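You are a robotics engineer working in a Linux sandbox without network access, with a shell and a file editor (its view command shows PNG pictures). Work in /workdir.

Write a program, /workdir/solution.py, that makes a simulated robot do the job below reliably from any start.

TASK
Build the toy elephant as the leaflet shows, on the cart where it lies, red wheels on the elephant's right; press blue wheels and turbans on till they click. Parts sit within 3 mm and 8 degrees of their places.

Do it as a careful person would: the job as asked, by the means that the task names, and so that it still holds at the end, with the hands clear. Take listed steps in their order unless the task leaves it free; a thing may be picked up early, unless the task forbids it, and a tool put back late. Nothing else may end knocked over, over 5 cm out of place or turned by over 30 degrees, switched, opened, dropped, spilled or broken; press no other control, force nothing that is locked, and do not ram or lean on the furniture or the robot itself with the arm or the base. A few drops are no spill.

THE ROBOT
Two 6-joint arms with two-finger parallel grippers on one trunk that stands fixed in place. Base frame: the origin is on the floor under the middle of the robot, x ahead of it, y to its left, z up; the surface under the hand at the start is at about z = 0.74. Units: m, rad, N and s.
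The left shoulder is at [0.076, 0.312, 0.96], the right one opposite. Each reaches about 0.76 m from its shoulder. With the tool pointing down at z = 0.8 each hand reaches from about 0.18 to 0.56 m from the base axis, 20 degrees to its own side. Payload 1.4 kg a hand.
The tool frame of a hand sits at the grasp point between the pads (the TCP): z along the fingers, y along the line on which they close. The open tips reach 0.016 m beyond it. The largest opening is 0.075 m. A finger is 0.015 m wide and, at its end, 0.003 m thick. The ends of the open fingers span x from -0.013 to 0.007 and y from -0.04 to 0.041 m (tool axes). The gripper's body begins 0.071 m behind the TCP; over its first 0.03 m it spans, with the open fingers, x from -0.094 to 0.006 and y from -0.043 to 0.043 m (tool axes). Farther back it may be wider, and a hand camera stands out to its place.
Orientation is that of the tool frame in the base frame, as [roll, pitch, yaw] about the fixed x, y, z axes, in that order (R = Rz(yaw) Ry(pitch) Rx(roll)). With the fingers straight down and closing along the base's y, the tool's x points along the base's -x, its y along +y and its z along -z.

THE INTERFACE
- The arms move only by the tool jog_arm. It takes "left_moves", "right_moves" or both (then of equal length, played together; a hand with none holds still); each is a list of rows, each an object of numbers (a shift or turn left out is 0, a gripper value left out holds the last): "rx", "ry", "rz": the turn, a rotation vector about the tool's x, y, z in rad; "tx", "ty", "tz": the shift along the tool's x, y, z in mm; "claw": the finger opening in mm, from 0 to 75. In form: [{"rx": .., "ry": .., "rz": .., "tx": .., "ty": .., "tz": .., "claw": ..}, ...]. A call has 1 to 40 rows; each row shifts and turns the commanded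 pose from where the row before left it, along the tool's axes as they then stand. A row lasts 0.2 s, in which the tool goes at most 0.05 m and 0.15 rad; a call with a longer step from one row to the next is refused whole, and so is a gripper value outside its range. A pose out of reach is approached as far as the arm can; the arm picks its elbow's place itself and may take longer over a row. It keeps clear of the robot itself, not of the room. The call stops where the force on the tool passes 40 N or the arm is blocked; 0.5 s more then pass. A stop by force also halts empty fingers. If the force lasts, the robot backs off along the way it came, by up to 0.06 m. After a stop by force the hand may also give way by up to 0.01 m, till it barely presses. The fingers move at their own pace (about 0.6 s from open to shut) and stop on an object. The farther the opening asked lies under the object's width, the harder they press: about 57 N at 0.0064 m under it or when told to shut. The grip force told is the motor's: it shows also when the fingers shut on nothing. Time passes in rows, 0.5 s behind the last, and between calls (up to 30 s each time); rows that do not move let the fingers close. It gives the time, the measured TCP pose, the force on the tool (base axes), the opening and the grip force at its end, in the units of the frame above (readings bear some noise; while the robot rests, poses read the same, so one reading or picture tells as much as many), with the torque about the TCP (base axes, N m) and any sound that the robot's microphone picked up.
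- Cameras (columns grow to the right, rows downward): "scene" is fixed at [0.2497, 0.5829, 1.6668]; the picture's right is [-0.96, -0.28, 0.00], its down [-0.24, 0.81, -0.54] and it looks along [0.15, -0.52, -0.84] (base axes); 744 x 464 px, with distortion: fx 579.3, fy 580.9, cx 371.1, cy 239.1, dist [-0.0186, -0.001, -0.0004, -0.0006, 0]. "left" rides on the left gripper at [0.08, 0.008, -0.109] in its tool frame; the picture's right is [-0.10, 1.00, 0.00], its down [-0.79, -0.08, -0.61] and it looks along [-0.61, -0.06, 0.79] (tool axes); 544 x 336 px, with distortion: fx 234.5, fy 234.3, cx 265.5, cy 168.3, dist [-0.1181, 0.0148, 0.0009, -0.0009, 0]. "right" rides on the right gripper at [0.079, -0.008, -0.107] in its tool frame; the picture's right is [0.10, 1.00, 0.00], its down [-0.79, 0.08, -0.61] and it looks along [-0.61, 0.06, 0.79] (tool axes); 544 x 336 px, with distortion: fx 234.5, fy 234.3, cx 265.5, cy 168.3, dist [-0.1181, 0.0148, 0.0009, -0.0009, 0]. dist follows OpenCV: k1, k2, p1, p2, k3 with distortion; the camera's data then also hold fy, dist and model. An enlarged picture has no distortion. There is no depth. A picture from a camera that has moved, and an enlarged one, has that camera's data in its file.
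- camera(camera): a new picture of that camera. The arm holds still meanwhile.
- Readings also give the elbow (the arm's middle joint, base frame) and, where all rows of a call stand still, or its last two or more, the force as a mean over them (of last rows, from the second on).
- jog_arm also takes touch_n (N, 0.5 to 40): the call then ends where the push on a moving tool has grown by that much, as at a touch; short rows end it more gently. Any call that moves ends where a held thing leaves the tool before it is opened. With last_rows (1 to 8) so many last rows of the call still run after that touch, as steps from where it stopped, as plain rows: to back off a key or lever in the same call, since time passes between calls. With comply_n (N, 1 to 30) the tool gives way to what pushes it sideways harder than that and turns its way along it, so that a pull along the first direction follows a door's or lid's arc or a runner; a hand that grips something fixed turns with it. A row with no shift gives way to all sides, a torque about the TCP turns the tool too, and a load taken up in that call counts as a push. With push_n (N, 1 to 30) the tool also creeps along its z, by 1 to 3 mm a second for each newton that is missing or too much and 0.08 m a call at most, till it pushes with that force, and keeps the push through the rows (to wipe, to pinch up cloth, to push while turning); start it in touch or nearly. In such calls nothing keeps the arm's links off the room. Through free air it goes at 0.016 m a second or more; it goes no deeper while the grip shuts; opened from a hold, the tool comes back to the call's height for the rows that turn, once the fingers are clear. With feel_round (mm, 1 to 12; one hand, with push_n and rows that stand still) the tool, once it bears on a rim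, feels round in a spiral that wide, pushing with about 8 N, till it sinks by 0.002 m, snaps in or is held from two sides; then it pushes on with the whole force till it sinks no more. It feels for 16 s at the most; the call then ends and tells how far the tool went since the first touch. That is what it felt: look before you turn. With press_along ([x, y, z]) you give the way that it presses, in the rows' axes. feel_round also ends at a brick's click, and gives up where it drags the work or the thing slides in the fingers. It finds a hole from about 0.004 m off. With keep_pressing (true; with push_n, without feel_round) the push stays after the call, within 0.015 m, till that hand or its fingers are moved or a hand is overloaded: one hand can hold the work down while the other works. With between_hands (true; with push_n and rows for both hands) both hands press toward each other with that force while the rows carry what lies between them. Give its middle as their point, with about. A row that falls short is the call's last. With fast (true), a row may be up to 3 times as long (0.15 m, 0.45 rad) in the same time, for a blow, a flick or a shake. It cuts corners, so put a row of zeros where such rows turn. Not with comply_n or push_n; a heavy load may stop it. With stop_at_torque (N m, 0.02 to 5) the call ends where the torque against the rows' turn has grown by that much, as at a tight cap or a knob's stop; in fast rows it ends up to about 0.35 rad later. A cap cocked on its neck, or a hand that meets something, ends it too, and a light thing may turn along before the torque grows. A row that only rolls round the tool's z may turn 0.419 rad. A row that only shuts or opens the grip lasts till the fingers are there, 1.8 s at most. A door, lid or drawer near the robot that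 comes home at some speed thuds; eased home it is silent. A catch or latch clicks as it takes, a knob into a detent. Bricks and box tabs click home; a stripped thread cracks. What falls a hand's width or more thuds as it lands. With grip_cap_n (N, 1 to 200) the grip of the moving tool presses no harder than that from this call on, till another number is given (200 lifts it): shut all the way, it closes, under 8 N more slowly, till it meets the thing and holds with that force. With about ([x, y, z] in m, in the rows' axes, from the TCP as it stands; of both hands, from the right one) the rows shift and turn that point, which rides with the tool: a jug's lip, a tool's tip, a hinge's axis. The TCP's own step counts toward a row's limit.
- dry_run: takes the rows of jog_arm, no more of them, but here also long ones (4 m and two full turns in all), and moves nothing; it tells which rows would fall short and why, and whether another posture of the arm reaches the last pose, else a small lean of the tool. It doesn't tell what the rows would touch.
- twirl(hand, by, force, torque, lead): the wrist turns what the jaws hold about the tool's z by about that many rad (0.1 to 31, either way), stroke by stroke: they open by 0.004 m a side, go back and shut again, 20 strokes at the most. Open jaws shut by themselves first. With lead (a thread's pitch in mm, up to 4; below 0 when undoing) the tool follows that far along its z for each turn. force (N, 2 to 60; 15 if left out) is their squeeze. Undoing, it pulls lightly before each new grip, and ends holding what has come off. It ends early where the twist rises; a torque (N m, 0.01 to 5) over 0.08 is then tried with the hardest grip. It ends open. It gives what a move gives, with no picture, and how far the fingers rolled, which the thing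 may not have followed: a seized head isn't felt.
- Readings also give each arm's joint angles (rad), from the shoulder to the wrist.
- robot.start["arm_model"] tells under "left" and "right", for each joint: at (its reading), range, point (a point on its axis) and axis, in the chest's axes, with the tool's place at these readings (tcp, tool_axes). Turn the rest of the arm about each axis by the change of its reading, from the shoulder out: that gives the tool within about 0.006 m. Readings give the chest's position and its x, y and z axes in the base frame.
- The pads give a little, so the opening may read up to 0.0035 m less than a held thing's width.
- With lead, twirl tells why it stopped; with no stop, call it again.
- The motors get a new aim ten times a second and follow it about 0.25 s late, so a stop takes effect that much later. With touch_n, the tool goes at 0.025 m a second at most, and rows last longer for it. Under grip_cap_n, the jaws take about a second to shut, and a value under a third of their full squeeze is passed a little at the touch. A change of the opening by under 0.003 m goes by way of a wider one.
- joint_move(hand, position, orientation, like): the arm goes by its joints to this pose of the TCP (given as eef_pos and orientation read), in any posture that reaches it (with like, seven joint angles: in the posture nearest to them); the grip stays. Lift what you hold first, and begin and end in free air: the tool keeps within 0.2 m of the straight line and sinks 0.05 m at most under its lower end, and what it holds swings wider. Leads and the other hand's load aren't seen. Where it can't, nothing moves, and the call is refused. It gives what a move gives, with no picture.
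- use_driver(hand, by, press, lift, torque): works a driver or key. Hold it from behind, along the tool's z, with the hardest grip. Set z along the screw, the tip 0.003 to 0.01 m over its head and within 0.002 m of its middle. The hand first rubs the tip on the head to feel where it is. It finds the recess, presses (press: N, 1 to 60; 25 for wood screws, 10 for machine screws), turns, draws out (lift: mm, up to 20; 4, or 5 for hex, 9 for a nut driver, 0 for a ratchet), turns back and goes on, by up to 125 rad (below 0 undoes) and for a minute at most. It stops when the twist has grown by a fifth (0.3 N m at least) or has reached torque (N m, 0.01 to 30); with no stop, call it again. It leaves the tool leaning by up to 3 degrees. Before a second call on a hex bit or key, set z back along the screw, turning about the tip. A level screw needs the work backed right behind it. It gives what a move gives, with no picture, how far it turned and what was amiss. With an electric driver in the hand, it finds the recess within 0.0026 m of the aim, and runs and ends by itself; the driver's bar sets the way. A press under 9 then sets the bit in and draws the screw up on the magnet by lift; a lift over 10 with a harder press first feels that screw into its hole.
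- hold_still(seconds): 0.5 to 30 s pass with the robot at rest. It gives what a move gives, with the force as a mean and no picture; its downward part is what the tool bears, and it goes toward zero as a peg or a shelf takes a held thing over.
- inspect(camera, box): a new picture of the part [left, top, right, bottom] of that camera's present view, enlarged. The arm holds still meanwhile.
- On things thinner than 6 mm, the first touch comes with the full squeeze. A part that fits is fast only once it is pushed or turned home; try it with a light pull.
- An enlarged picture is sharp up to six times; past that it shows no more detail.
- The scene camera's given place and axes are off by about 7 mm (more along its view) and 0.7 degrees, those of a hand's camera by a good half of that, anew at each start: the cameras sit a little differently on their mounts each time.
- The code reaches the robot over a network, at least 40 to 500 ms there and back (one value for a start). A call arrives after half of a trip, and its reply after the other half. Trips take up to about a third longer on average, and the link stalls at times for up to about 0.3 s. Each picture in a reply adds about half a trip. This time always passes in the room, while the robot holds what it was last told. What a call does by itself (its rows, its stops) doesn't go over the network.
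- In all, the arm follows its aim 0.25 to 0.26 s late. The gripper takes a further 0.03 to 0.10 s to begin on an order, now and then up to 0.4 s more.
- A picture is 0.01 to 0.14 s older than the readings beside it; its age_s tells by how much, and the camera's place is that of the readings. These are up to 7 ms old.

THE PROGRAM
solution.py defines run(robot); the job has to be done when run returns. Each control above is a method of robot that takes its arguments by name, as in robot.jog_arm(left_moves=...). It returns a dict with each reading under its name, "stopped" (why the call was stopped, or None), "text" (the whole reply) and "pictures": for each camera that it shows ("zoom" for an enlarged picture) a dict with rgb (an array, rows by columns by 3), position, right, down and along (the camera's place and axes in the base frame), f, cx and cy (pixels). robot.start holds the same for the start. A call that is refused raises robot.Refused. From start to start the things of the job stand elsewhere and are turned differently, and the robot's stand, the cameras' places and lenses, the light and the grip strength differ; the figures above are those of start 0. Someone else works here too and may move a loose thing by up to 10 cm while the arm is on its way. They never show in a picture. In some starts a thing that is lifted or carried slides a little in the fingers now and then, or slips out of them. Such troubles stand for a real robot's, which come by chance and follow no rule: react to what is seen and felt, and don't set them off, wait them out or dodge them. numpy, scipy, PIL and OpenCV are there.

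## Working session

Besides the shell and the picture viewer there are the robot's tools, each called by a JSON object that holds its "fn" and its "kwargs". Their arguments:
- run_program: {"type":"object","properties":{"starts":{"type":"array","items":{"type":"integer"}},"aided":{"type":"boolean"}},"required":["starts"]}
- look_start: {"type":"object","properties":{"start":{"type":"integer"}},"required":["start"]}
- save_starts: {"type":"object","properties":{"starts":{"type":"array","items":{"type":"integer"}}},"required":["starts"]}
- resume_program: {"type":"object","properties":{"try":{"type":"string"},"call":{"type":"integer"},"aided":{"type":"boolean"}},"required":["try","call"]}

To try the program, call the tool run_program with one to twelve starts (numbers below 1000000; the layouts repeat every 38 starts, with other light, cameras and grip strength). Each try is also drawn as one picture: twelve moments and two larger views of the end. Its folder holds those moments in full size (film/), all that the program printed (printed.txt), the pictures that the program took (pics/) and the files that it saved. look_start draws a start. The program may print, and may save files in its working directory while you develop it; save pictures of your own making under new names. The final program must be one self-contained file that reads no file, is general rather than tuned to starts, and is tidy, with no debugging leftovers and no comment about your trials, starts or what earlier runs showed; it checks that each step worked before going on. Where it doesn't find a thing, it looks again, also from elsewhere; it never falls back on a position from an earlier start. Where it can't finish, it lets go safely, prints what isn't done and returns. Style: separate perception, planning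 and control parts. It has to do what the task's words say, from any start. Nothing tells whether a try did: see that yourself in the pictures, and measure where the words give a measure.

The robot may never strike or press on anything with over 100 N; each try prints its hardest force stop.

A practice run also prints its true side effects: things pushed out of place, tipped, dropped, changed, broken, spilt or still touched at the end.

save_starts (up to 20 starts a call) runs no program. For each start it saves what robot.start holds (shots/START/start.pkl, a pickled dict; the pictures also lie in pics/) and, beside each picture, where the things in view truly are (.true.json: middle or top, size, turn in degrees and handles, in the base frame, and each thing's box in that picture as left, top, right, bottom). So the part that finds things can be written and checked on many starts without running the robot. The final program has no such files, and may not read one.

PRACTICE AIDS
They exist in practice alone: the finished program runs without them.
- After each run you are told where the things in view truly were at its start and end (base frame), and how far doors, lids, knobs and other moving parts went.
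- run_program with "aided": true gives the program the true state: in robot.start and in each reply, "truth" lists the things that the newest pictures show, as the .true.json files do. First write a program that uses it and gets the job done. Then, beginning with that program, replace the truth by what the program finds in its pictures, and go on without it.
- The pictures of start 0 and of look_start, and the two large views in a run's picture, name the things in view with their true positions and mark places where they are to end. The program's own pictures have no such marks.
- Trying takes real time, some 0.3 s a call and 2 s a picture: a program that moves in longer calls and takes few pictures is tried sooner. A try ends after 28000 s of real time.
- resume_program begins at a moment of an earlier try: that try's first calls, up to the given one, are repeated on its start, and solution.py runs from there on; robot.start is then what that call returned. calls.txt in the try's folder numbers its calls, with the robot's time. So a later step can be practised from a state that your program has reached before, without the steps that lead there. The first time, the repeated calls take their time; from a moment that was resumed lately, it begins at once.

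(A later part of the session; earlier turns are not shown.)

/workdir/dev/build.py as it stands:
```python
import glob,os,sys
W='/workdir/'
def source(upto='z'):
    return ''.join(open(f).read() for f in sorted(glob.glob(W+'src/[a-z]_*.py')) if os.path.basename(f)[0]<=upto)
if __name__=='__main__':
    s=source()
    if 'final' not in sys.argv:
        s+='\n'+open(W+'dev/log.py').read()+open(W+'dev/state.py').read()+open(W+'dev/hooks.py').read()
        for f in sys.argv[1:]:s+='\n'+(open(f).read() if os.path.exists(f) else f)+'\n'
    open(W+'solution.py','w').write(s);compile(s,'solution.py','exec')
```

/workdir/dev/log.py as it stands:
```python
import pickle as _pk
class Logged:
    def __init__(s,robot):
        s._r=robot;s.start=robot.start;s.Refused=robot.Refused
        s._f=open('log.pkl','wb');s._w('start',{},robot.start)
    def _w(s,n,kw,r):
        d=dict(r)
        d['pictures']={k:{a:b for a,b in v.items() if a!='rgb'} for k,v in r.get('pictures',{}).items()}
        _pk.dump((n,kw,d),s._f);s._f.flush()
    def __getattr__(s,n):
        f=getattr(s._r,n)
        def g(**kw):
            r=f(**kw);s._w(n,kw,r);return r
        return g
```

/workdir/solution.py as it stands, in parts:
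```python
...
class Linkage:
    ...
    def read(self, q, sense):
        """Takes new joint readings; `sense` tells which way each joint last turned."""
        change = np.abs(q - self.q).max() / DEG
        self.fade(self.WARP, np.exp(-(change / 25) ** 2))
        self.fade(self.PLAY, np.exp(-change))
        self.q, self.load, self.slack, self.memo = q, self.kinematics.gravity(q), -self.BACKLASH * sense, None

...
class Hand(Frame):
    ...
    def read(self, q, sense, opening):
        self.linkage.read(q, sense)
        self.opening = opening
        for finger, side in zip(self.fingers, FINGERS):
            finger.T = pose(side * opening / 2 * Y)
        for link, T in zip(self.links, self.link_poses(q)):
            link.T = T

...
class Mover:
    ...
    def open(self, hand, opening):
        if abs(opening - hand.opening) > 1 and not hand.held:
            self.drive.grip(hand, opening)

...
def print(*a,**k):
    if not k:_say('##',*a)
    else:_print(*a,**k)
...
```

{"fn": "run_program", "kwargs": {"starts": [22,26,27,28,69,70,59,62,63,73,71,72]}}

```text
start 22: the program ran to its end; ended at 1641 s after 844 calls; force stops 0; side effects: none; picture: runs/045_start22/film.png
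truly, at the start (base frame, m): red wheel with axle middle [0.268, 0.23, 0.768], turned -69.0 degrees; red wheel with axle middle [0.348, 0.23, 0.768], turned -69.0 degrees; wooden elephant middle [0.414, 0.286, 0.791], turned 90.0 degrees; elephant ears middle [0.483, -0.157, 0.77], turned -90.0 degrees; red saddle middle [0.432, 0.151, 0.76], turned -139.0 degrees; yellow seat middle [0.221, 0.343, 0.751], turned 176.0 degrees; toy parasol middle [0.498, -0.305, 0.776], turned -24.0 degrees; blue rider middle [0.247, 0.105, 0.764], turned 133.0 degrees; green guard middle [0.417, -0.316, 0.762], turned -12.0 degrees; blue rider middle [0.488, -0.031, 0.764], turned -34.0 degrees; green guard middle [0.246, -0.26, 0.762], turned -9.0 degrees; blue wheel middle [0.268, -0.12, 0.768], turned 180.0 degrees; blue wheel middle [0.348, -0.12, 0.768], turned 180.0 degrees; orange turban middle [0.322, 0.108, 0.748], turned -18.0 degrees; orange turban middle [0.222, 0.05, 0.748], turned 118.0 degrees; pine toy cart middle [0.383, 0.03, 0.776], turned 180.0 degrees
truly, at the end (base frame, m): red wheel with axle middle [0.304, 0.029, 0.767], turned 0.0 degrees; red wheel with axle middle [0.464, 0.028, 0.767], turned 180.0 degrees; wooden elephant middle [0.363, 0.03, 0.839], turned 180.0 degrees; elephant ears middle [0.334, 0.03, 0.866], turned -90.0 degrees; red saddle middle [0.388, 0.03, 0.862], turned 180.0 degrees; yellow seat middle [0.388, 0.03, 0.893], turned 180.0 degrees; toy parasol middle [0.388, 0.03, 0.943], turned 143.0 degrees; blue rider middle [0.41, 0.029, 0.916], turned 167.0 degrees; green guard middle [0.497, 0.03, 0.805], turned 89.0 degrees; blue rider middle [0.366, 0.03, 0.916], turned 116.0 degrees; green guard middle [0.271, 0.03, 0.805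], turned 7.0 degrees; blue wheel middle [0.304, -0.009, 0.767], turned 0.0 degrees; orange turban middle [0.41, 0.029, 0.942], turned 177.0 degrees; orange turban middle [0.366, 0.03, 0.942], turned -44.0 degrees; gilt spire middle [0.223, -0.53, 0.76], turned -90.0 degrees; orange roof tier middle [0.298, -0.493, 0.748], turned -89.0 degrees
[844] ## The elephant is built.

start 26: the program ran to its end; ended at 1435 s after 729 calls; force stops 0; side effects: none; picture: runs/045_start26/film.png
truly, at the start (base frame, m): red wheel with axle middle [0.318, 0.33, 0.768], turned -69.0 degrees; red wheel with axle middle [0.398, 0.33, 0.768], turned -69.0 degrees; wooden elephant middle [0.506, 0.36, 0.791], turned -103.0 degrees; elephant ears middle [0.533, -0.057, 0.77], turned -90.0 degrees; red saddle middle [0.346, 0.464, 0.76], turned -49.0 degrees; yellow seat middle [0.614, 0.372, 0.751], turned -164.0 degrees; toy parasol middle [0.557, -0.193, 0.776], turned -29.0 degrees; blue rider middle [0.383, 0.019, 0.764], turned -40.0 degrees; green guard middle [0.433, -0.243, 0.762], turned -68.0 degrees; blue rider middle [0.397, -0.091, 0.764], turned -20.0 degrees; green guard middle [0.482, -0.05, 0.762], turned 8.0 degrees; blue wheel middle [0.318, -0.02, 0.768], turned 180.0 degrees; blue wheel middle [0.398, -0.02, 0.768], turned 180.0 degrees; orange turban middle [0.484, -0.141, 0.748], turned -171.0 degrees; orange turban middle [0.268, -0.082, 0.748], turned 39.0 degrees; gilt spire middle [0.273, -0.43, 0.76], turned -90.0 degrees
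truly, at the end (base frame, m): red wheel with axle middle [0.353, 0.129, 0.767], turned -180.0 degrees; wooden elephant middle [0.411, 0.13, 0.839], turned -180.0 degrees; elephant ears middle [0.383, 0.13, 0.866], turned -90.0 degrees; red saddle middle [0.437, 0.129, 0.862], turned 0.0 degrees; yellow seat middle [0.436, 0.13, 0.893], turned -179.0 degrees; toy parasol middle [0.437, 0.13, 0.943], turned -24.0 degrees; blue rider middle [0.459, 0.13, 0.916], turned -26.0 degrees; green guard middle [0.32, 0.13, 0.805], turned -13.0 degrees; blue rider middle [0.414, 0.13, 0.916], turned -138.0 degrees; green guard middle [0.546, 0.129, 0.805], turned 8.0 degrees; blue wheel middle [0.353, 0.091, 0.767], turned 0.0 degrees; blue wheel middle [0.513, 0.091, 0.767], turned 0.0 degrees; orange turban middle [0.459, 0.13, 0.942], turned 144.0 degrees; orange turban middle [0.414, 0.13, 0.942], turned -144.0 degrees; jar middle [0.363, 0.605, 0.756], turned -90.0 degrees; red parcel middle [0.323, 0.715, 0.757], turned -93.0 degrees
[729] ## The elephant is built.

start 27: the program ran to its end; ended at 1437 s after 862 calls; force stops 0; side effects: none; picture: runs/045_start27/film.png
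truly, at the start (base frame, m): red wheel with axle middle [0.368, 0.18, 0.768], turned -69.0 degrees; red wheel with axle middle [0.448, 0.18, 0.768], turned -69.0 degrees; wooden elephant middle [0.509, 0.098, 0.791], turned 4.0 degrees; elephant ears middle [0.583, -0.207, 0.77], turned -90.0 degrees; red saddle middle [0.541, 0.248, 0.76], turned -32.0 degrees; yellow seat middle [0.335, 0.292, 0.751], turned -42.0 degrees; toy parasol middle [0.402, -0.346, 0.776], turned 1.0 degrees; blue rider middle [0.565, -0.128, 0.764], turned -78.0 degrees; green guard middle [0.647, -0.261, 0.762], turned 12.0 degrees; blue rider middle [0.373, -0.224, 0.764], turned -7.0 degrees; green guard middle [0.619, -0.337, 0.762], turned 93.0 degrees; blue wheel middle [0.368, -0.17, 0.768], turned 180.0 degrees; blue wheel middle [0.448, -0.17, 0.768], turned 180.0 degrees; orange turban middle [0.33, -0.355, 0.748], turned -141.0 degrees; orange turban middle [0.411, -0.097, 0.748], turned -118.0 degrees; red roof tier middle [0.398, -0.455, 0.748], turned -94.0 degrees
truly, at the end (base frame, m): red wheel with axle middle [0.563, -0.022, 0.767], turned -1.0 degrees; red wheel with axle middle [0.403, -0.02, 0.767], turned 0.0 degrees; wooden elephant middle [0.462, -0.02, 0.839], turned 179.0 degrees; elephant ears middle [0.433, -0.019, 0.866], turned -91.0 degrees; red saddle middle [0.487, -0.02, 0.862], turned -1.0 degrees; yellow seat middle [0.487, -0.02, 0.893], turned 0.0 degrees; toy parasol middle [0.487, -0.02, 0.943], turned -144.0 degrees; blue rider middle [0.51, -0.02, 0.916], turned -37.0 degrees; green guard middle [0.37, -0.019, 0.805], turned 14.0 degrees; blue rider middle [0.465, -0.02, 0.916], turned 52.0 degrees; green guard middle [0.596, -0.021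, 0.805], turned -139.0 degrees; blue wheel middle [0.403, -0.058, 0.767], turned 0.0 degrees; orange turban middle [0.465, -0.02, 0.942], turned -156.0 degrees; gilt spire middle [0.323, -0.58, 0.76], turned -90.0 degrees; red parcel middle [0.373, 0.565, 0.757], turned -93.0 degrees; red roof tier middle [0.398, -0.455, 0.748], turned -94.0 degrees
[689] ## Setback at the parasol: it doesn't sit in its place
[862] ## The elephant is built.

start 28: the program ran to its end; ended at 1559 s after 861 calls; force stops 0; side effects: none; picture: runs/045_start28/film.png
truly, at the start (base frame, m): red wheel with axle middle [0.318, 0.28, 0.768], turned -69.0 degrees; red wheel with axle middle [0.398, 0.28, 0.768], turned -69.0 degrees; wooden elephant middle [0.533, 0.182, 0.791], turned 158.0 degrees; elephant ears middle [0.533, -0.107, 0.77], turned -90.0 degrees; red saddle middle [0.24, 0.309, 0.76], turned 173.0 degrees; yellow seat middle [0.236, 0.198, 0.751], turned 118.0 degrees; toy parasol middle [0.531, -0.002, 0.776], turned -89.0 degrees; blue rider middle [0.317, -0.263, 0.764], turned 4.0 degrees; green guard middle [0.611, -0.098, 0.762], turned 26.0 degrees; blue rider middle [0.337, -0.158, 0.764], turned 74.0 degrees; green guard middle [0.245, 0.035, 0.762], turned -45.0 degrees; blue wheel middle [0.318, -0.07, 0.768], turned 180.0 degrees; blue wheel middle [0.398, -0.07, 0.768], turned 180.0 degrees; orange turban middle [0.41, -0.195, 0.748], turned 131.0 degrees; orange turban middle [0.269, -0.145, 0.748], turned 38.0 degrees; pine toy cart middle [0.433, 0.08, 0.776], turned 180.0 degrees
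truly, at the end (base frame, m): red wheel with axle middle [0.513, 0.078, 0.767], turned 0.0 degrees; red wheel with axle middle [0.353, 0.078, 0.767], turned -180.0 degrees; wooden elephant middle [0.412, 0.08, 0.839], turned -180.0 degrees; elephant ears middle [0.383, 0.079, 0.866], turned -90.0 degrees; red saddle middle [0.437, 0.079, 0.862], turned -180.0 degrees; yellow seat middle [0.437, 0.08, 0.893], turned -180.0 degrees; toy parasol middle [0.436, 0.08, 0.943], turned -44.0 degrees; blue rider middle [0.415, 0.08, 0.916], turned 17.0 degrees; green guard middle [0.32, 0.079, 0.805], turned 23.0 degrees; blue rider middle [0.459, 0.081, 0.916], turned 59.0 degrees; green guard middle [0.546, 0.079, 0.805], turned 46.0 degrees; blue wheel middle [0.353, 0.04, 0.767], turned 0.0 degrees; blue wheel middle [0.513, 0.04, 0.767], turned 179.0 degrees; orange turban middle [0.415, 0.08, 0.942], turned 87.0 degrees; orange turban middle [0.459, 0.081, 0.942], turned 66.0 degrees; gilt spire middle [0.273, -0.48, 0.76], turned -90.0 degrees
[861] ## The elephant is built.

start 69: the program ran to its end; ended at 1161 s after 746 calls; force stops 0; side effects: none; picture: runs/045_start69/film.png
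truly, at the start (base frame, m): red wheel with axle middle [0.418, 0.23, 0.768], turned -69.0 degrees; red wheel with axle middle [0.498, 0.23, 0.768], turned -69.0 degrees; wooden elephant middle [0.618, 0.282, 0.791], turned -90.0 degrees; elephant ears middle [0.633, -0.157, 0.77], turned -90.0 degrees; red saddle middle [0.344, 0.17, 0.76], turned -149.0 degrees; yellow seat middle [0.451, 0.348, 0.751], turned -71.0 degrees; toy parasol middle [0.574, -0.197, 0.776], turned -167.0 degrees; blue rider middle [0.356, 0.024, 0.764], turned -69.0 degrees; green guard middle [0.361, 0.072, 0.762], turned 45.0 degrees; blue rider middle [0.38, -0.271, 0.764], turned 17.0 degrees; green guard middle [0.689, -0.039, 0.762], turned -159.0 degrees; blue wheel middle [0.418, -0.12, 0.768], turned 180.0 degrees; blue wheel middle [0.498, -0.12, 0.768], turned 180.0 degrees; orange turban middle [0.406, 0.108, 0.748], turned -26.0 degrees; orange turban middle [0.459, -0.322, 0.748], turned -167.0 degrees; jar middle [0.463, 0.505, 0.756], turned -90.0 degrees
truly, at the end (base frame, m): red wheel with axle middle [0.453, 0.028, 0.767], turned 1.0 degrees; red wheel with axle middle [0.613, 0.03, 0.767], turned 1.0 degrees; wooden elephant middle [0.511, 0.03, 0.839], turned -179.0 degrees; elephant ears middle [0.482, 0.029, 0.866], turned -89.0 degrees; red saddle middle [0.536, 0.031, 0.862], turned -179.0 degrees; yellow seat middle [0.536, 0.031, 0.893], turned -1.0 degrees; toy parasol middle [0.536, 0.03, 0.943], turned 166.0 degrees; blue rider middle [0.558, 0.03, 0.916], turned -40.0 degrees; green guard middle [0.646, 0.031, 0.805], turned 61.0 degrees; blue rider middle [0.514, 0.031, 0.916], turned 112.0 degrees; green guard middle [0.42, 0.028, 0.805],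 turned -160.0 degrees; blue wheel middle [0.613, -0.008, 0.767], turned 1.0 degrees; blue wheel middle [0.453, -0.01, 0.767], turned 1.0 degrees; orange turban middle [0.558, 0.03, 0.942], turned 53.0 degrees; orange turban middle [0.514, 0.031, 0.942], turned -145.0 degrees; gilt spire middle [0.373, -0.53, 0.76], turned -90.0 degrees
[273] ## Setback at the ears: stopped in row 6 (right hand): the held thing left the tool; the commanded pose is now the measured one
[746] ## The elephant is built.

start 70: the program ran to its end; ended at 1661 s after 1019 calls; force stops 0; side effects: none; picture: runs/045_start70/film.png
truly, at the start (base frame, m): red wheel with axle middle [0.468, 0.18, 0.768], turned -69.0 degrees; red wheel with axle middle [0.548, 0.18, 0.768], turned -69.0 degrees; wooden elephant middle [0.677, 0.253, 0.791], turned 101.0 degrees; elephant ears middle [0.683, -0.207, 0.77], turned -90.0 degrees; red saddle middle [0.539, 0.286, 0.76], turned 8.0 degrees; yellow seat middle [0.449, 0.358, 0.751], turned 47.0 degrees; toy parasol middle [0.506, -0.36, 0.776], turned -53.0 degrees; blue rider middle [0.515, 0.074, 0.764], turned 71.0 degrees; green guard middle [0.387, -0.222, 0.762], turned -175.0 degrees; blue rider middle [0.425, -0.028, 0.764], turned 145.0 degrees; green guard middle [0.613, -0.128, 0.762], turned -67.0 degrees; blue wheel middle [0.468, -0.17, 0.768], turned 180.0 degrees; blue wheel middle [0.548, -0.17, 0.768], turned 180.0 degrees; orange turban middle [0.423, -0.42, 0.748], turned 136.0 degrees; orange turban middle [0.505, -0.255, 0.748], turned -86.0 degrees; jar middle [0.513, 0.455, 0.756], turned -90.0 degrees
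truly, at the end (base frame, m): red wheel with axle middle [0.502, -0.022, 0.767], turned 0.0 degrees; red wheel with axle middle [0.662, -0.021, 0.767], turned 0.0 degrees; wooden elephant middle [0.561, -0.02, 0.839], turned 180.0 degrees; elephant ears middle [0.533, -0.019, 0.866], turned -90.0 degrees; red saddle middle [0.587, -0.02, 0.862], turned 0.0 degrees; yellow seat middle [0.586, -0.02, 0.893], turned 2.0 degrees; toy parasol middle [0.586, -0.019, 0.943], turned 151.0 degrees; blue rider middle [0.564, -0.02, 0.916], turned -10.0 degrees; green guard middle [0.696, -0.02, 0.805], turned -64.0 degrees; blue rider middle [0.609, -0.019, 0.916], turned -150.0 degrees; green guard middle [0.469, -0.02, 0.805], turned -96.0 degrees; blue wheel middle [0.502, -0.06, 0.767], turned 0.0 degrees; blue wheel middle [0.662, -0.059, 0.767], turned 0.0 degrees; orange turban middle [0.609, -0.019, 0.942], turned -174.0 degrees; orange turban middle [0.564, -0.02, 0.942], turned 20.0 degrees; gilt spire middle [0.423, -0.58, 0.76], turned -90.0 degrees
[494] ## Setback at the ears: the ears isn't where it was
[1019] ## The elephant is built.

start 59: the program ran to its end; ended at 1522 s after 848 calls; force stops 0; side effects: none; picture: runs/045_start59/film.png
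truly, at the start (base frame, m): red wheel with axle middle [0.368, 0.38, 0.768], turned -69.0 degrees; red wheel with axle middle [0.448, 0.38, 0.768], turned -69.0 degrees; wooden elephant middle [0.621, 0.311, 0.791], turned 56.0 degrees; elephant ears middle [0.583, -0.007, 0.77], turned -90.0 degrees; red saddle middle [0.324, 0.468, 0.76], turned -172.0 degrees; yellow seat middle [0.635, 0.442, 0.751], turned 48.0 degrees; toy parasol middle [0.54, -0.171, 0.776], turned -110.0 degrees; blue rider middle [0.55, 0.096, 0.764], turned 149.0 degrees; green guard middle [0.399, -0.072, 0.762], turned 161.0 degrees; blue rider middle [0.381, -0.177, 0.764], turned -128.0 degrees; green guard middle [0.434, -0.026, 0.762], turned -152.0 degrees; blue wheel middle [0.368, 0.03, 0.768], turned -180.0 degrees; blue wheel middle [0.448, 0.03, 0.768], turned -180.0 degrees; orange turban middle [0.324, -0.038, 0.748], turned -106.0 degrees; orange turban middle [0.482, 0.076, 0.748], turned 17.0 degrees; pine toy cart middle [0.483, 0.18, 0.776], turned -180.0 degrees
truly, at the end (base frame, m): red wheel with axle middle [0.564, 0.179, 0.767], turned 0.0 degrees; red wheel with axle middle [0.404, 0.178, 0.767], turned 0.0 degrees; wooden elephant middle [0.463, 0.18, 0.839], turned -180.0 degrees; elephant ears middle [0.434, 0.18, 0.866], turned -90.0 degrees; red saddle middle [0.488, 0.179, 0.862], turned -179.0 degrees; yellow seat middle [0.489, 0.179, 0.893], turned 1.0 degrees; toy parasol middle [0.488, 0.179, 0.943], turned -13.0 degrees; blue rider middle [0.466, 0.179, 0.916], turned 160.0 degrees; green guard middle [0.597, 0.18, 0.805], turned -161.0 degrees; blue rider middle [0.511, 0.18, 0.916], turned -42.0 degrees; green guard middle [0.371, 0.179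, 0.805], turned 15.0 degrees; blue wheel middle [0.564, 0.141, 0.767], turned 0.0 degrees; blue wheel middle [0.404, 0.14, 0.767], turned 0.0 degrees; orange turban middle [0.466, 0.179, 0.942], turned -75.0 degrees; orange turban middle [0.511, 0.18, 0.942], turned -56.0 degrees; green altar block middle [0.333, -0.52, 0.753], turned -86.0 degrees
[848] ## The elephant is built.

start 62: the program ran to its end; ended at 1522 s after 846 calls; force stops 0; side effects: none; picture: runs/045_start62/film.png
truly, at the start (base frame, m): red wheel with axle middle [0.418, 0.28, 0.768], turned -69.0 degrees; red wheel with axle middle [0.498, 0.28, 0.768], turned -69.0 degrees; wooden elephant middle [0.664, 0.291, 0.791], turned 109.0 degrees; elephant ears middle [0.633, -0.107, 0.77], turned -90.0 degrees; red saddle middle [0.516, 0.462, 0.76], turned -39.0 degrees; yellow seat middle [0.45, 0.18, 0.751], turned -108.0 degrees; toy parasol middle [0.705, -0.204, 0.776], turned 46.0 degrees; blue rider middle [0.568, -0.256, 0.764], turned 16.0 degrees; green guard middle [0.474, -0.273, 0.762], turned 116.0 degrees; blue rider middle [0.499, -0.133, 0.764], turned 2.0 degrees; green guard middle [0.431, -0.157, 0.762], turned 71.0 degrees; blue wheel middle [0.418, -0.07, 0.768], turned 180.0 degrees; blue wheel middle [0.498, -0.07, 0.768], turned 180.0 degrees; orange turban middle [0.688, -0.068, 0.748], turned 66.0 degrees; orange turban middle [0.487, -0.176, 0.748], turned 24.0 degrees; gilt spire middle [0.373, -0.48, 0.76], turned -90.0 degrees
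truly, at the end (base frame, m): red wheel with axle middle [0.612, 0.079, 0.767], turned 0.0 degrees; red wheel with axle middle [0.452, 0.079, 0.767], turned 0.0 degrees; wooden elephant middle [0.51, 0.08, 0.839], turned 180.0 degrees; elephant ears middle [0.482, 0.081, 0.866], turned -90.0 degrees; red saddle middle [0.535, 0.08, 0.862], turned 0.0 degrees; yellow seat middle [0.535, 0.08, 0.893], turned 0.0 degrees; toy parasol middle [0.535, 0.08, 0.943], turned -61.0 degrees; blue rider middle [0.513, 0.08, 0.916], turned 118.0 degrees; green guard middle [0.419, 0.08, 0.805], turned 165.0 degrees; blue rider middle [0.557, 0.08, 0.916], turned 44.0 degrees; green guard middle [0.645, 0.079, 0.805], turned 72.0 degrees; blue wheel middle [0.452, 0.041, 0.767], turned 0.0 degrees; orange turban middle [0.513, 0.08, 0.942], turned 107.0 degrees; orange turban middle [0.557, 0.08, 0.942], turned 83.0 degrees; gilt spire middle [0.373, -0.48, 0.76], turned -90.0 degrees; green altar block middle [0.383, -0.62, 0.753], turned -86.0 degrees
[261] ## Setback at the elephant: the elephant isn't where it was
[846] ## The elephant is built.

start 63: the program ran to its end; ended at 1330 s after 791 calls; force stops 0; side effects: none; picture: runs/045_start63/film.png
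truly, at the start (base frame, m): red wheel with axle middle [0.418, 0.33, 0.768], turned -69.0 degrees; red wheel with axle middle [0.498, 0.33, 0.768], turned -69.0 degrees; wooden elephant middle [0.649, 0.309, 0.791], turned -79.0 degrees; elephant ears middle [0.633, -0.057, 0.77], turned -90.0 degrees; red saddle middle [0.498, 0.223, 0.76], turned 69.0 degrees; yellow seat middle [0.37, 0.216, 0.751], turned 136.0 degrees; toy parasol middle [0.536, -0.202, 0.776], turned 42.0 degrees; blue rider middle [0.42, -0.202, 0.764], turned 51.0 degrees; green guard middle [0.335, -0.028, 0.762], turned -48.0 degrees; blue rider middle [0.438, -0.077, 0.764], turned 108.0 degrees; green guard middle [0.729, -0.102, 0.762], turned -53.0 degrees; blue wheel middle [0.418, -0.02, 0.768], turned 180.0 degrees; blue wheel middle [0.498, -0.02, 0.768], turned 180.0 degrees; orange turban middle [0.564, 0.026, 0.748], turned 148.0 degrees; orange turban middle [0.395, 0.054, 0.748], turned 170.0 degrees; pine toy cart middle [0.533, 0.13, 0.776], turned 180.0 degrees
truly, at the end (base frame, m): red wheel with axle middle [0.453, 0.128, 0.767], turned -180.0 degrees; red wheel with axle middle [0.612, 0.129, 0.767], turned 0.0 degrees; wooden elephant middle [0.511, 0.13, 0.839], turned -180.0 degrees; elephant ears middle [0.483, 0.129, 0.866], turned -90.0 degrees; red saddle middle [0.537, 0.129, 0.862], turned 0.0 degrees; yellow seat middle [0.537, 0.129, 0.893], turned 180.0 degrees; toy parasol middle [0.537, 0.129, 0.943], turned -150.0 degrees; blue rider middle [0.515, 0.129, 0.916], turned 120.0 degrees; green guard middle [0.645, 0.131, 0.805], turned -17.0 degrees; blue rider middle [0.56, 0.129, 0.916], turned 166.0 degrees; green guard middle [0.42, 0.129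, 0.805], turned -75.0 degrees; blue wheel middle [0.453, 0.09, 0.767], turned -180.0 degrees; blue wheel middle [0.613, 0.091, 0.767], turned 0.0 degrees; orange turban middle [0.56, 0.129, 0.942], turned 138.0 degrees; orange turban middle [0.515, 0.129, 0.942], turned -140.0 degrees; gilt spire middle [0.373, -0.43, 0.76], turned -90.0 degrees
[791] ## The elephant is built.

start 73: the program ran to its end; ended at 1720 s after 841 calls; force stops 0; side effects: none; picture: runs/045_start73/film.png
truly, at the start (base frame, m): red wheel with axle middle [0.418, 0.33, 0.768], turned -69.0 degrees; red wheel with axle middle [0.498, 0.33, 0.768], turned -69.0 degrees; wooden elephant middle [0.619, 0.338, 0.791], turned 49.0 degrees; elephant ears middle [0.633, -0.057, 0.77], turned -90.0 degrees; red saddle middle [0.392, 0.461, 0.76], turned -70.0 degrees; yellow seat middle [0.364, 0.209, 0.751], turned 26.0 degrees; toy parasol middle [0.418, -0.109, 0.776], turned -108.0 degrees; blue rider middle [0.703, -0.045, 0.764], turned -142.0 degrees; green guard middle [0.544, -0.227, 0.762], turned -27.0 degrees; blue rider middle [0.605, 0.069, 0.764], turned -173.0 degrees; green guard middle [0.318, 0.104, 0.762], turned -59.0 degrees; blue wheel middle [0.418, -0.02, 0.768], turned 180.0 degrees; blue wheel middle [0.498, -0.02, 0.768], turned 180.0 degrees; orange turban middle [0.35, 0.02, 0.748], turned -115.0 degrees; orange turban middle [0.493, -0.228, 0.748], turned -96.0 degrees; gilt spire middle [0.373, -0.43, 0.76], turned -90.0 degrees
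truly, at the end (base frame, m): red wheel with axle middle [0.454, 0.128, 0.767], turned -180.0 degrees; red wheel with axle middle [0.613, 0.129, 0.767], turned 0.0 degrees; wooden elephant middle [0.511, 0.13, 0.839], turned -180.0 degrees; elephant ears middle [0.483, 0.13, 0.866], turned -90.0 degrees; red saddle middle [0.537, 0.13, 0.862], turned 0.0 degrees; yellow seat middle [0.537, 0.131, 0.893], turned 0.0 degrees; toy parasol middle [0.536, 0.131, 0.943], turned 53.0 degrees; blue rider middle [0.559, 0.131, 0.916], turned -115.0 degrees; green guard middle [0.421, 0.129, 0.805], turned 34.0 degrees; blue rider middle [0.515, 0.13, 0.916], turned 175.0 degrees; green guard middle [0.646, 0.13, 0.805], turned -47.0 degrees; blue wheel middle [0.454, 0.089, 0.767], turned -180.0 degrees; orange turban middle [0.515, 0.13, 0.942], turned -81.0 degrees; orange turban middle [0.559, 0.131, 0.942], turned -163.0 degrees; gilt spire middle [0.373, -0.43, 0.76], turned -90.0 degrees; green altar block middle [0.383, -0.57, 0.753], turned -86.0 degrees
[841] ## The elephant is built.

start 71: the program ran to its end; ended at 1344 s after 744 calls; force stops 0; side effects: none; picture: runs/045_start71/film.png
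truly, at the start (base frame, m): red wheel with axle middle [0.318, 0.28, 0.768], turned -69.0 degrees; red wheel with axle middle [0.398, 0.28, 0.768], turned -69.0 degrees; wooden elephant middle [0.538, 0.275, 0.791], turned 130.0 degrees; elephant ears middle [0.533, -0.107, 0.77], turned -90.0 degrees; red saddle middle [0.489, 0.398, 0.76], turned -104.0 degrees; yellow seat middle [0.642, 0.406, 0.751], turned 29.0 degrees; toy parasol middle [0.518, -0.293, 0.776], turned -106.0 degrees; blue rider middle [0.417, -0.266, 0.764], turned -171.0 degrees; green guard middle [0.46, -0.145, 0.762], turned 164.0 degrees; blue rider middle [0.407, -0.152, 0.764], turned -57.0 degrees; green guard middle [0.626, -0.047, 0.762], turned 132.0 degrees; blue wheel middle [0.318, -0.07, 0.768], turned 180.0 degrees; blue wheel middle [0.398, -0.07, 0.768], turned 180.0 degrees; orange turban middle [0.585, -0.13, 0.748], turned 58.0 degrees; orange turban middle [0.389, -0.01, 0.748], turned 101.0 degrees; gilt spire middle [0.273, -0.48, 0.76], turned -90.0 degrees
truly, at the end (base frame, m): red wheel with axle middle [0.353, 0.079, 0.767], turned -180.0 degrees; red wheel with axle middle [0.512, 0.079, 0.767], turned 0.0 degrees; wooden elephant middle [0.411, 0.08, 0.839], turned 180.0 degrees; elephant ears middle [0.382, 0.08, 0.866], turned -90.0 degrees; red saddle middle [0.436, 0.08, 0.862], turned -180.0 degrees; yellow seat middle [0.436, 0.08, 0.893], turned 2.0 degrees; toy parasol middle [0.437, 0.08, 0.943], turned 160.0 degrees; blue rider middle [0.459, 0.08, 0.916], turned -71.0 degrees; green guard middle [0.546, 0.08, 0.805], turned 134.0 degrees; blue rider middle [0.414, 0.079, 0.916], turned -2.0 degrees; green guard middle [0.32, 0.08, 0.805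], turned 173.0 degrees; blue wheel middle [0.353, 0.041, 0.767], turned 0.0 degrees; orange turban middle [0.459, 0.08, 0.942], turned 34.0 degrees; orange turban middle [0.414, 0.079, 0.942], turned -28.0 degrees; gilt spire middle [0.273, -0.48, 0.76], turned -90.0 degrees; green altar block middle [0.283, -0.62, 0.753], turned -86.0 degrees
[744] ## The elephant is built.

start 72: the program ran to its end; ended at 1815 s after 917 calls; force stops 0; side effects: none; picture: runs/045_start72/film.png
truly, at the start (base frame, m): red wheel with axle middle [0.368, 0.23, 0.768], turned -69.0 degrees; red wheel with axle middle [0.448, 0.23, 0.768], turned -69.0 degrees; wooden elephant middle [0.57, 0.345, 0.791], turned 23.0 degrees; elephant ears middle [0.583, -0.157, 0.77], turned -90.0 degrees; red saddle middle [0.589, 0.194, 0.76], turned -3.0 degrees; yellow seat middle [0.337, 0.363, 0.751], turned -26.0 degrees; toy parasol middle [0.598, -0.333, 0.776], turned 97.0 degrees; blue rider middle [0.425, -0.056, 0.764], turned -116.0 degrees; green guard middle [0.278, -0.216, 0.762], turned 54.0 degrees; blue rider middle [0.515, -0.173, 0.764], turned -147.0 degrees; green guard middle [0.449, -0.34, 0.762], turned 64.0 degrees; blue wheel middle [0.368, -0.12, 0.768], turned 180.0 degrees; blue wheel middle [0.448, -0.12, 0.768], turned 180.0 degrees; orange turban middle [0.366, -0.172, 0.748], turned -162.0 degrees; orange turban middle [0.546, -0.057, 0.748], turned 129.0 degrees; pine toy cart middle [0.483, 0.03, 0.776], turned 180.0 degrees
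truly, at the end (base frame, m): red wheel with axle middle [0.564, 0.028, 0.767], turned -1.0 degrees; red wheel with axle middle [0.404, 0.029, 0.767], turned -1.0 degrees; wooden elephant middle [0.462, 0.03, 0.839], turned 179.0 degrees; elephant ears middle [0.434, 0.031, 0.866], turned -91.0 degrees; red saddle middle [0.488, 0.03, 0.862], turned 0.0 degrees; yellow seat middle [0.487, 0.029, 0.893], turned 0.0 degrees; toy parasol middle [0.488, 0.029, 0.943], turned -18.0 degrees; blue rider middle [0.465, 0.029, 0.916], turned -107.0 degrees; green guard middle [0.596, 0.028, 0.805], turned 99.0 degrees; blue rider middle [0.51, 0.03, 0.916], turned -141.0 degrees; green guard middle [0.37, 0.031, 0.805], turned 83.0 degrees; blue wheel middle [0.403, -0.009, 0.767], turned -1.0 degrees; blue wheel middle [0.563, -0.01, 0.767], turned -1.0 degrees; orange turban middle [0.51, 0.03, 0.942], turned -109.0 degrees; orange turban middle [0.465, 0.029, 0.942], turned 119.0 degrees; gilt spire middle [0.323, -0.53, 0.76], turned -90.0 degrees
[207] ## Setback at the rear blue wheel: the hand doesn't get to its pose
[756] ## Setback at the parasol: it doesn't sit in its place
[917] ## The elephant is built.
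```

```bash
cd /workdir && cp -r src tmp/src_045; python dev/build.py final && wc -l solution.py && python -m py_compile solution.py && (python -m pyflakes solution.py 2>/dev/null || echo "no pyflakes"); awk 'length>120' solution.py | wc -l; grep -n "open(\|pickle\|truth\|debug\|TODO\|import \|print(" solution.py
```

```text
3114 solution.py
no pyflakes
29
7:from collections import Counter
8:from contextlib import suppress
9:from functools import cache, cached_property, partial, reduce
10:from itertools import islice, pairwise, product
12:import cv2
13:import numpy as np
14:from scipy.sparse.csgraph import dijkstra
15:from scipy.spatial import ConvexHull, cKDTree
16:from scipy.spatial.transform import Rotation
2456:        self.open(hand, route.opening)
2458:        self.open(hand, opening)
2464:    def open(self, hand, opening):
2747:                self.mover.open(hand, max(hand.engaged.opening, hand.opening + 5))
3014:                print(f"Setback at the {site.name if site else 'review'}: {setback}")
3111:        print("The elephant is built.")
3114:        print(f"Stopped, since {setback}. Not done: {', '.join(site.name for site in builder.undone())}.")
```

```bash
cd /workdir && cat dev/build.py; ls runs | tail -20; grep -c dab runs/045_*/trace.txt
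```

```text
import glob,os,sys
W='/workdir/'
def source(upto='z'):
    return ''.join(open(f).read() for f in sorted(glob.glob(W+'src/[a-z]_*.py')) if os.path.basename(f)[0]<=upto)
if __name__=='__main__':
    s=source()
    if 'final' not in sys.argv:
        s+='\n'+open(W+'dev/log.py').read()+open(W+'dev/state.py').read()+open(W+'dev/hooks.py').read()
        for f in sys.argv[1:]:s+='\n'+(open(f).read() if os.path.exists(f) else f)+'\n'
    open(W+'solution.py','w').write(s);compile(s,'solution.py','exec')
043_start29
043_start30
043_start31
043_start32
043_start35
043_start37
043_start74
044_start37
045_start22
045_start26
045_start27
045_start28
045_start59
045_start62
045_start63
045_start69
045_start70
045_start71
045_start72
045_start73
runs/045_start22/trace.txt:0
runs/045_start26/trace.txt:2
runs/045_start27/trace.txt:0
runs/045_start28/trace.txt:2
runs/045_start59/trace.txt:0
runs/045_start62/trace.txt:0
runs/045_start63/trace.txt:2
runs/045_start69/trace.txt:0
runs/045_start70/trace.txt:2
runs/045_start71/trace.txt:0
runs/045_start72/trace.txt:0
runs/045_start73/trace.txt:0
```

```bash
cd /workdir && awk 'length>120 {print FILENAME":"FNR": "length}' solution.py | head -40; python - <<'E'
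import ast,re,collections
s=open('solution.py').read()
t=ast.parse(s)
names=collections.Counter(re.findall(r'[A-Za-z_][A-Za-z_0-9]*',re.sub(r'""".*?"""','',s,flags=re.S)))
defs=set()
for n in ast.walk(t):
    if isinstance(n,(ast.FunctionDef,ast.ClassDef)): defs.add(n.name)
    if isinstance(n,ast.Import):
        for a in n.names: defs.add(a.asname or a.name)
    if isinstance(n,ast.ImportFrom):
        for a in n.names: defs.add(a.asname or a.name)
    if isinstance(n,ast.Name) and isinstance(n.ctx,ast.Store): defs.add(n.id)
    if isinstance(n,ast.Attribute) and isinstance(n.ctx,ast.Store): defs.add(n.attr)
print([d for d in defs if names[d]<2])
E
grep -n -i "trial\|start [0-9]\|earlier run\|layout\|practice" solution.py; sed -n 1,30p solution.py
```

```text
solution.py:173: 123
solution.py:187: 121
solution.py:478: 125
solution.py:528: 129
solution.py:630: 135
solution.py:694: 123
solution.py:848: 122
solution.py:859: 121
solution.py:911: 121
solution.py:1072: 124
solution.py:1272: 122
solution.py:1318: 125
solution.py:1584: 122
solution.py:1696: 127
solution.py:1708: 122
solution.py:1848: 122
solution.py:1862: 127
solution.py:1914: 122
solution.py:2018: 123
solution.py:2055: 130
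solution.py:2124: 121
solution.py:2170: 124
solution.py:2237: 121
solution.py:2239: 122
solution.py:2243: 127
solution.py:2280: 122
solution.py:2427: 124
solution.py:2547: 130
solution.py:3101: 124
['cKDTree']
1454:    def trial(self, part, pictures, stray, guess=None):
1478:        trials = [self.trial(part, pictures, GUESSED, T) for T in guesses if apart(T, part.T) > 2.5]
1479:        best = reduce(better, trials + [self.trial(part, pictures, stray) for stray in strays])
1483:                best = better(best, self.trial(part, reordered, strays[-1]))
1495:            rival = self.trial(part, pictures, ON_TABLE, T)
"""Builds the toy elephant on its cart with two arms.

Perception lays the edges of the kit's known shapes on the pictures and keeps one belief about the cameras, the
arms' errors and the parts. Planning picks grips, regrasps and paths that are in reach and clear. Control moves
the soft arms by that belief, and the builder checks each step of the leaflet before it takes the next.
"""
from collections import Counter
from contextlib import suppress
from functools import cache, cached_property, partial, reduce
from itertools import islice, pairwise, product

import cv2
import numpy as np
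from scipy.sparse.csgraph import dijkstra
from scipy.spatial import ConvexHull, cKDTree
from scipy.spatial.transform import Rotation

# ======================================================================
# Geometry and kinematics (lengths in mm, angles in rad)
# ======================================================================

X, Y, Z = np.eye(3)
DEG = np.pi / 180
TABLE = 740.0
HANDS = ("left", "right")
SIDE = {"left": 1.0, "right": -1.0}


def unit(v):
    v = np.asarray(v, float)
```

```bash
cd /workdir && grep -n cKDTree dev/*.py | head -3; for f in src/*.py; do awk -v f=$f 'length>120 {print f":"FNR":"$0}' $f; done
```

```text
dev/stage2.py:11:    tree=cKDTree(cl.points[:,:2])
dev/t48.py:11:        cl=Clutter(w);tree=cKDTree(cl.points[:,:2])
dev/t61.py:9:    cl=Clutter(w);tree=cKDTree(cl.points[cl.points[:,2]<B[2,3]+35,:2])
src/a_geometry.py:173:        bend = np.arccos(np.clip((r * r + h * h - self.UPPER ** 2 - self.FORE ** 2) / (2 * self.UPPER * self.FORE), -1, 1))
src/a_geometry.py:187:        """How far the fastest point of the hand would go between two sets of joint angles, at its rate at this share."""
src/c_shapes.py:70:    side = [(-45.7, 0), (-20.4, 0), (-20.4, 24), (-17.1, 29.5), (-12, 31.4), (12, 31.4), (17.1, 29.5), (20.4, 24), (20.4, 0),
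src/c_shapes.py:120:    return [*PALM, rod((-44, 0, -90), (-44, 0, -198), 33), Hull(camera, padding=4), rod((-30, 0, -110), (88, 8 * side, -122), 9)]
src/c_shapes.py:222:EARS_ON_DECK = [pose((x, y, 53.1), rz(yaw * DEG)) for x, y, yaw in ((97, 21, 0), (97, -21, 0), (94, 0, 45), (88, 0, 90), (94, 0, 135))]
src/d_vision.py:29:    inner_due, outer_due = (nearest(seen, due[..., 0, :], due[..., 1, :]) for seen, due in zip((inner, outer), due_shades))
src/d_vision.py:183:        points, across, owners, close, contrast = points[keep], across[keep], owners[keep], close[:, keep], contrast[keep]
src/d_vision.py:194:                found[owner] = Outline(picture, self.eye, self.placed[owner][1], points[i], across[i], far[:, i], extent)
src/d_vision.py:246:        score *= np.sqrt(np.clip(here / (np.max(here * (score > 0.5 * score.max(1)[:, None]), 1)[:, None] + 1e-6), 0, 1))
src/e_belief.py:115:        return errors[:6] + errors[12:18] * load + errors[self.WARP] + errors[self.PLAY] + self.DROOP * np.tanh(load / 0.05)
src/f_world.py:55:    """The true tool frame of an arm, with all that rides on it; `engaged` is its stance while it is close to the work."""
src/f_world.py:101:        return Body([*fingers, (self.shape, T), *zip(LINKS, self.link_poses(q)), *load], self.kinematics.forward(q) @ inv(T))
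src/f_world.py:367:        close = picture.mount.zoom(apply(self.bench.pose @ pose((*spot, 0)) @ rests[0][0], kind.centre), kind.radius + 20)
src/g_plan.py:48:        cells, self.cell_of = np.unique(np.round(self.points / 20) @ [1, 1e3, 1e6], return_index=True, return_inverse=True)[1:]
src/g_plan.py:60:        outer = np.concatenate([np.full(len(hull.samples), shape is not LINKS[0]) for shape, _ in body for hull in shape])
src/g_plan.py:200:        shut += [self.clutter.judge(hand.body(shifted(tool, share * self.lead_in), grip.width - 1)) for share in (0.4, 1)]
src/g_plan.py:214:                passed = shut + [self.clutter.judge(hand.body(shifted(tool, share * lead_out), opening)) for share in (0.4, 1)]
src/g_plan.py:266:            limits = 6 + 0.5 * share * length, 5 + 0.3 * (1 - share) * length, 4 + 0.5 * max(room(a + share * (b - a)), 0)
src/g_plan.py:370:        return self.first_of([self.transfer(part, site, shun, backing if site.clicks else None) for part in awry or spare])
src/g_plan.py:407:        choices = (self.racks(part, clutter), self.spare_places(part, clutter, [usual]), self.spare_places(part, clutter, others))
src/g_plan.py:476:            chains.update({i: chains[sources[holds[i]]] + [(sources[holds[i]], holds[i]), (i, holds[i])] for i in fresh})
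src/g_plan.py:522:        """The best stance just behind a part's foot, from which the fingertips alone would push it through these shifts."""
src/g_plan.py:589:        leaving, waiting = self.escape(hand, hand.pose, hand.opening, clutter), self.escape(hand, goal, opening, clutter)
src/g_plan.py:591:        passages = [Passage(hand, width, clutter, ends, room) for room in (20, 9, 5) for width in {opening, hand.opening}]
src/g_plan.py:595:                return Route(leaving, paced(hand, corners, partial(passage.clearance, reach=AMPLE)), passage.opening, -waiting)
src/g_plan.py:632:        rays = unit(np.array(list(product(np.arange(230, 660, 60), np.arange(-350, 500, 50), [TABLE + 20]))) - eye[:3, 3])
src/h_control.py:142:        self.play({hand: self.arms[hand].rows([hand.exact_joints(T)] * rows, force) for hand, (T, force) in pushes.items()})
src/i_lookout.py:112:            part.known = any(self.world.follow(part, pictures, (SLIGHTLY, DISPLACED)) for pictures in islice(self.views(part), 2))
src/k_builder.py:147:        for part in sorted(filter(self.world.lies_loose, self.world.spares()), key=lambda part: part.kind is not site.kind):
```

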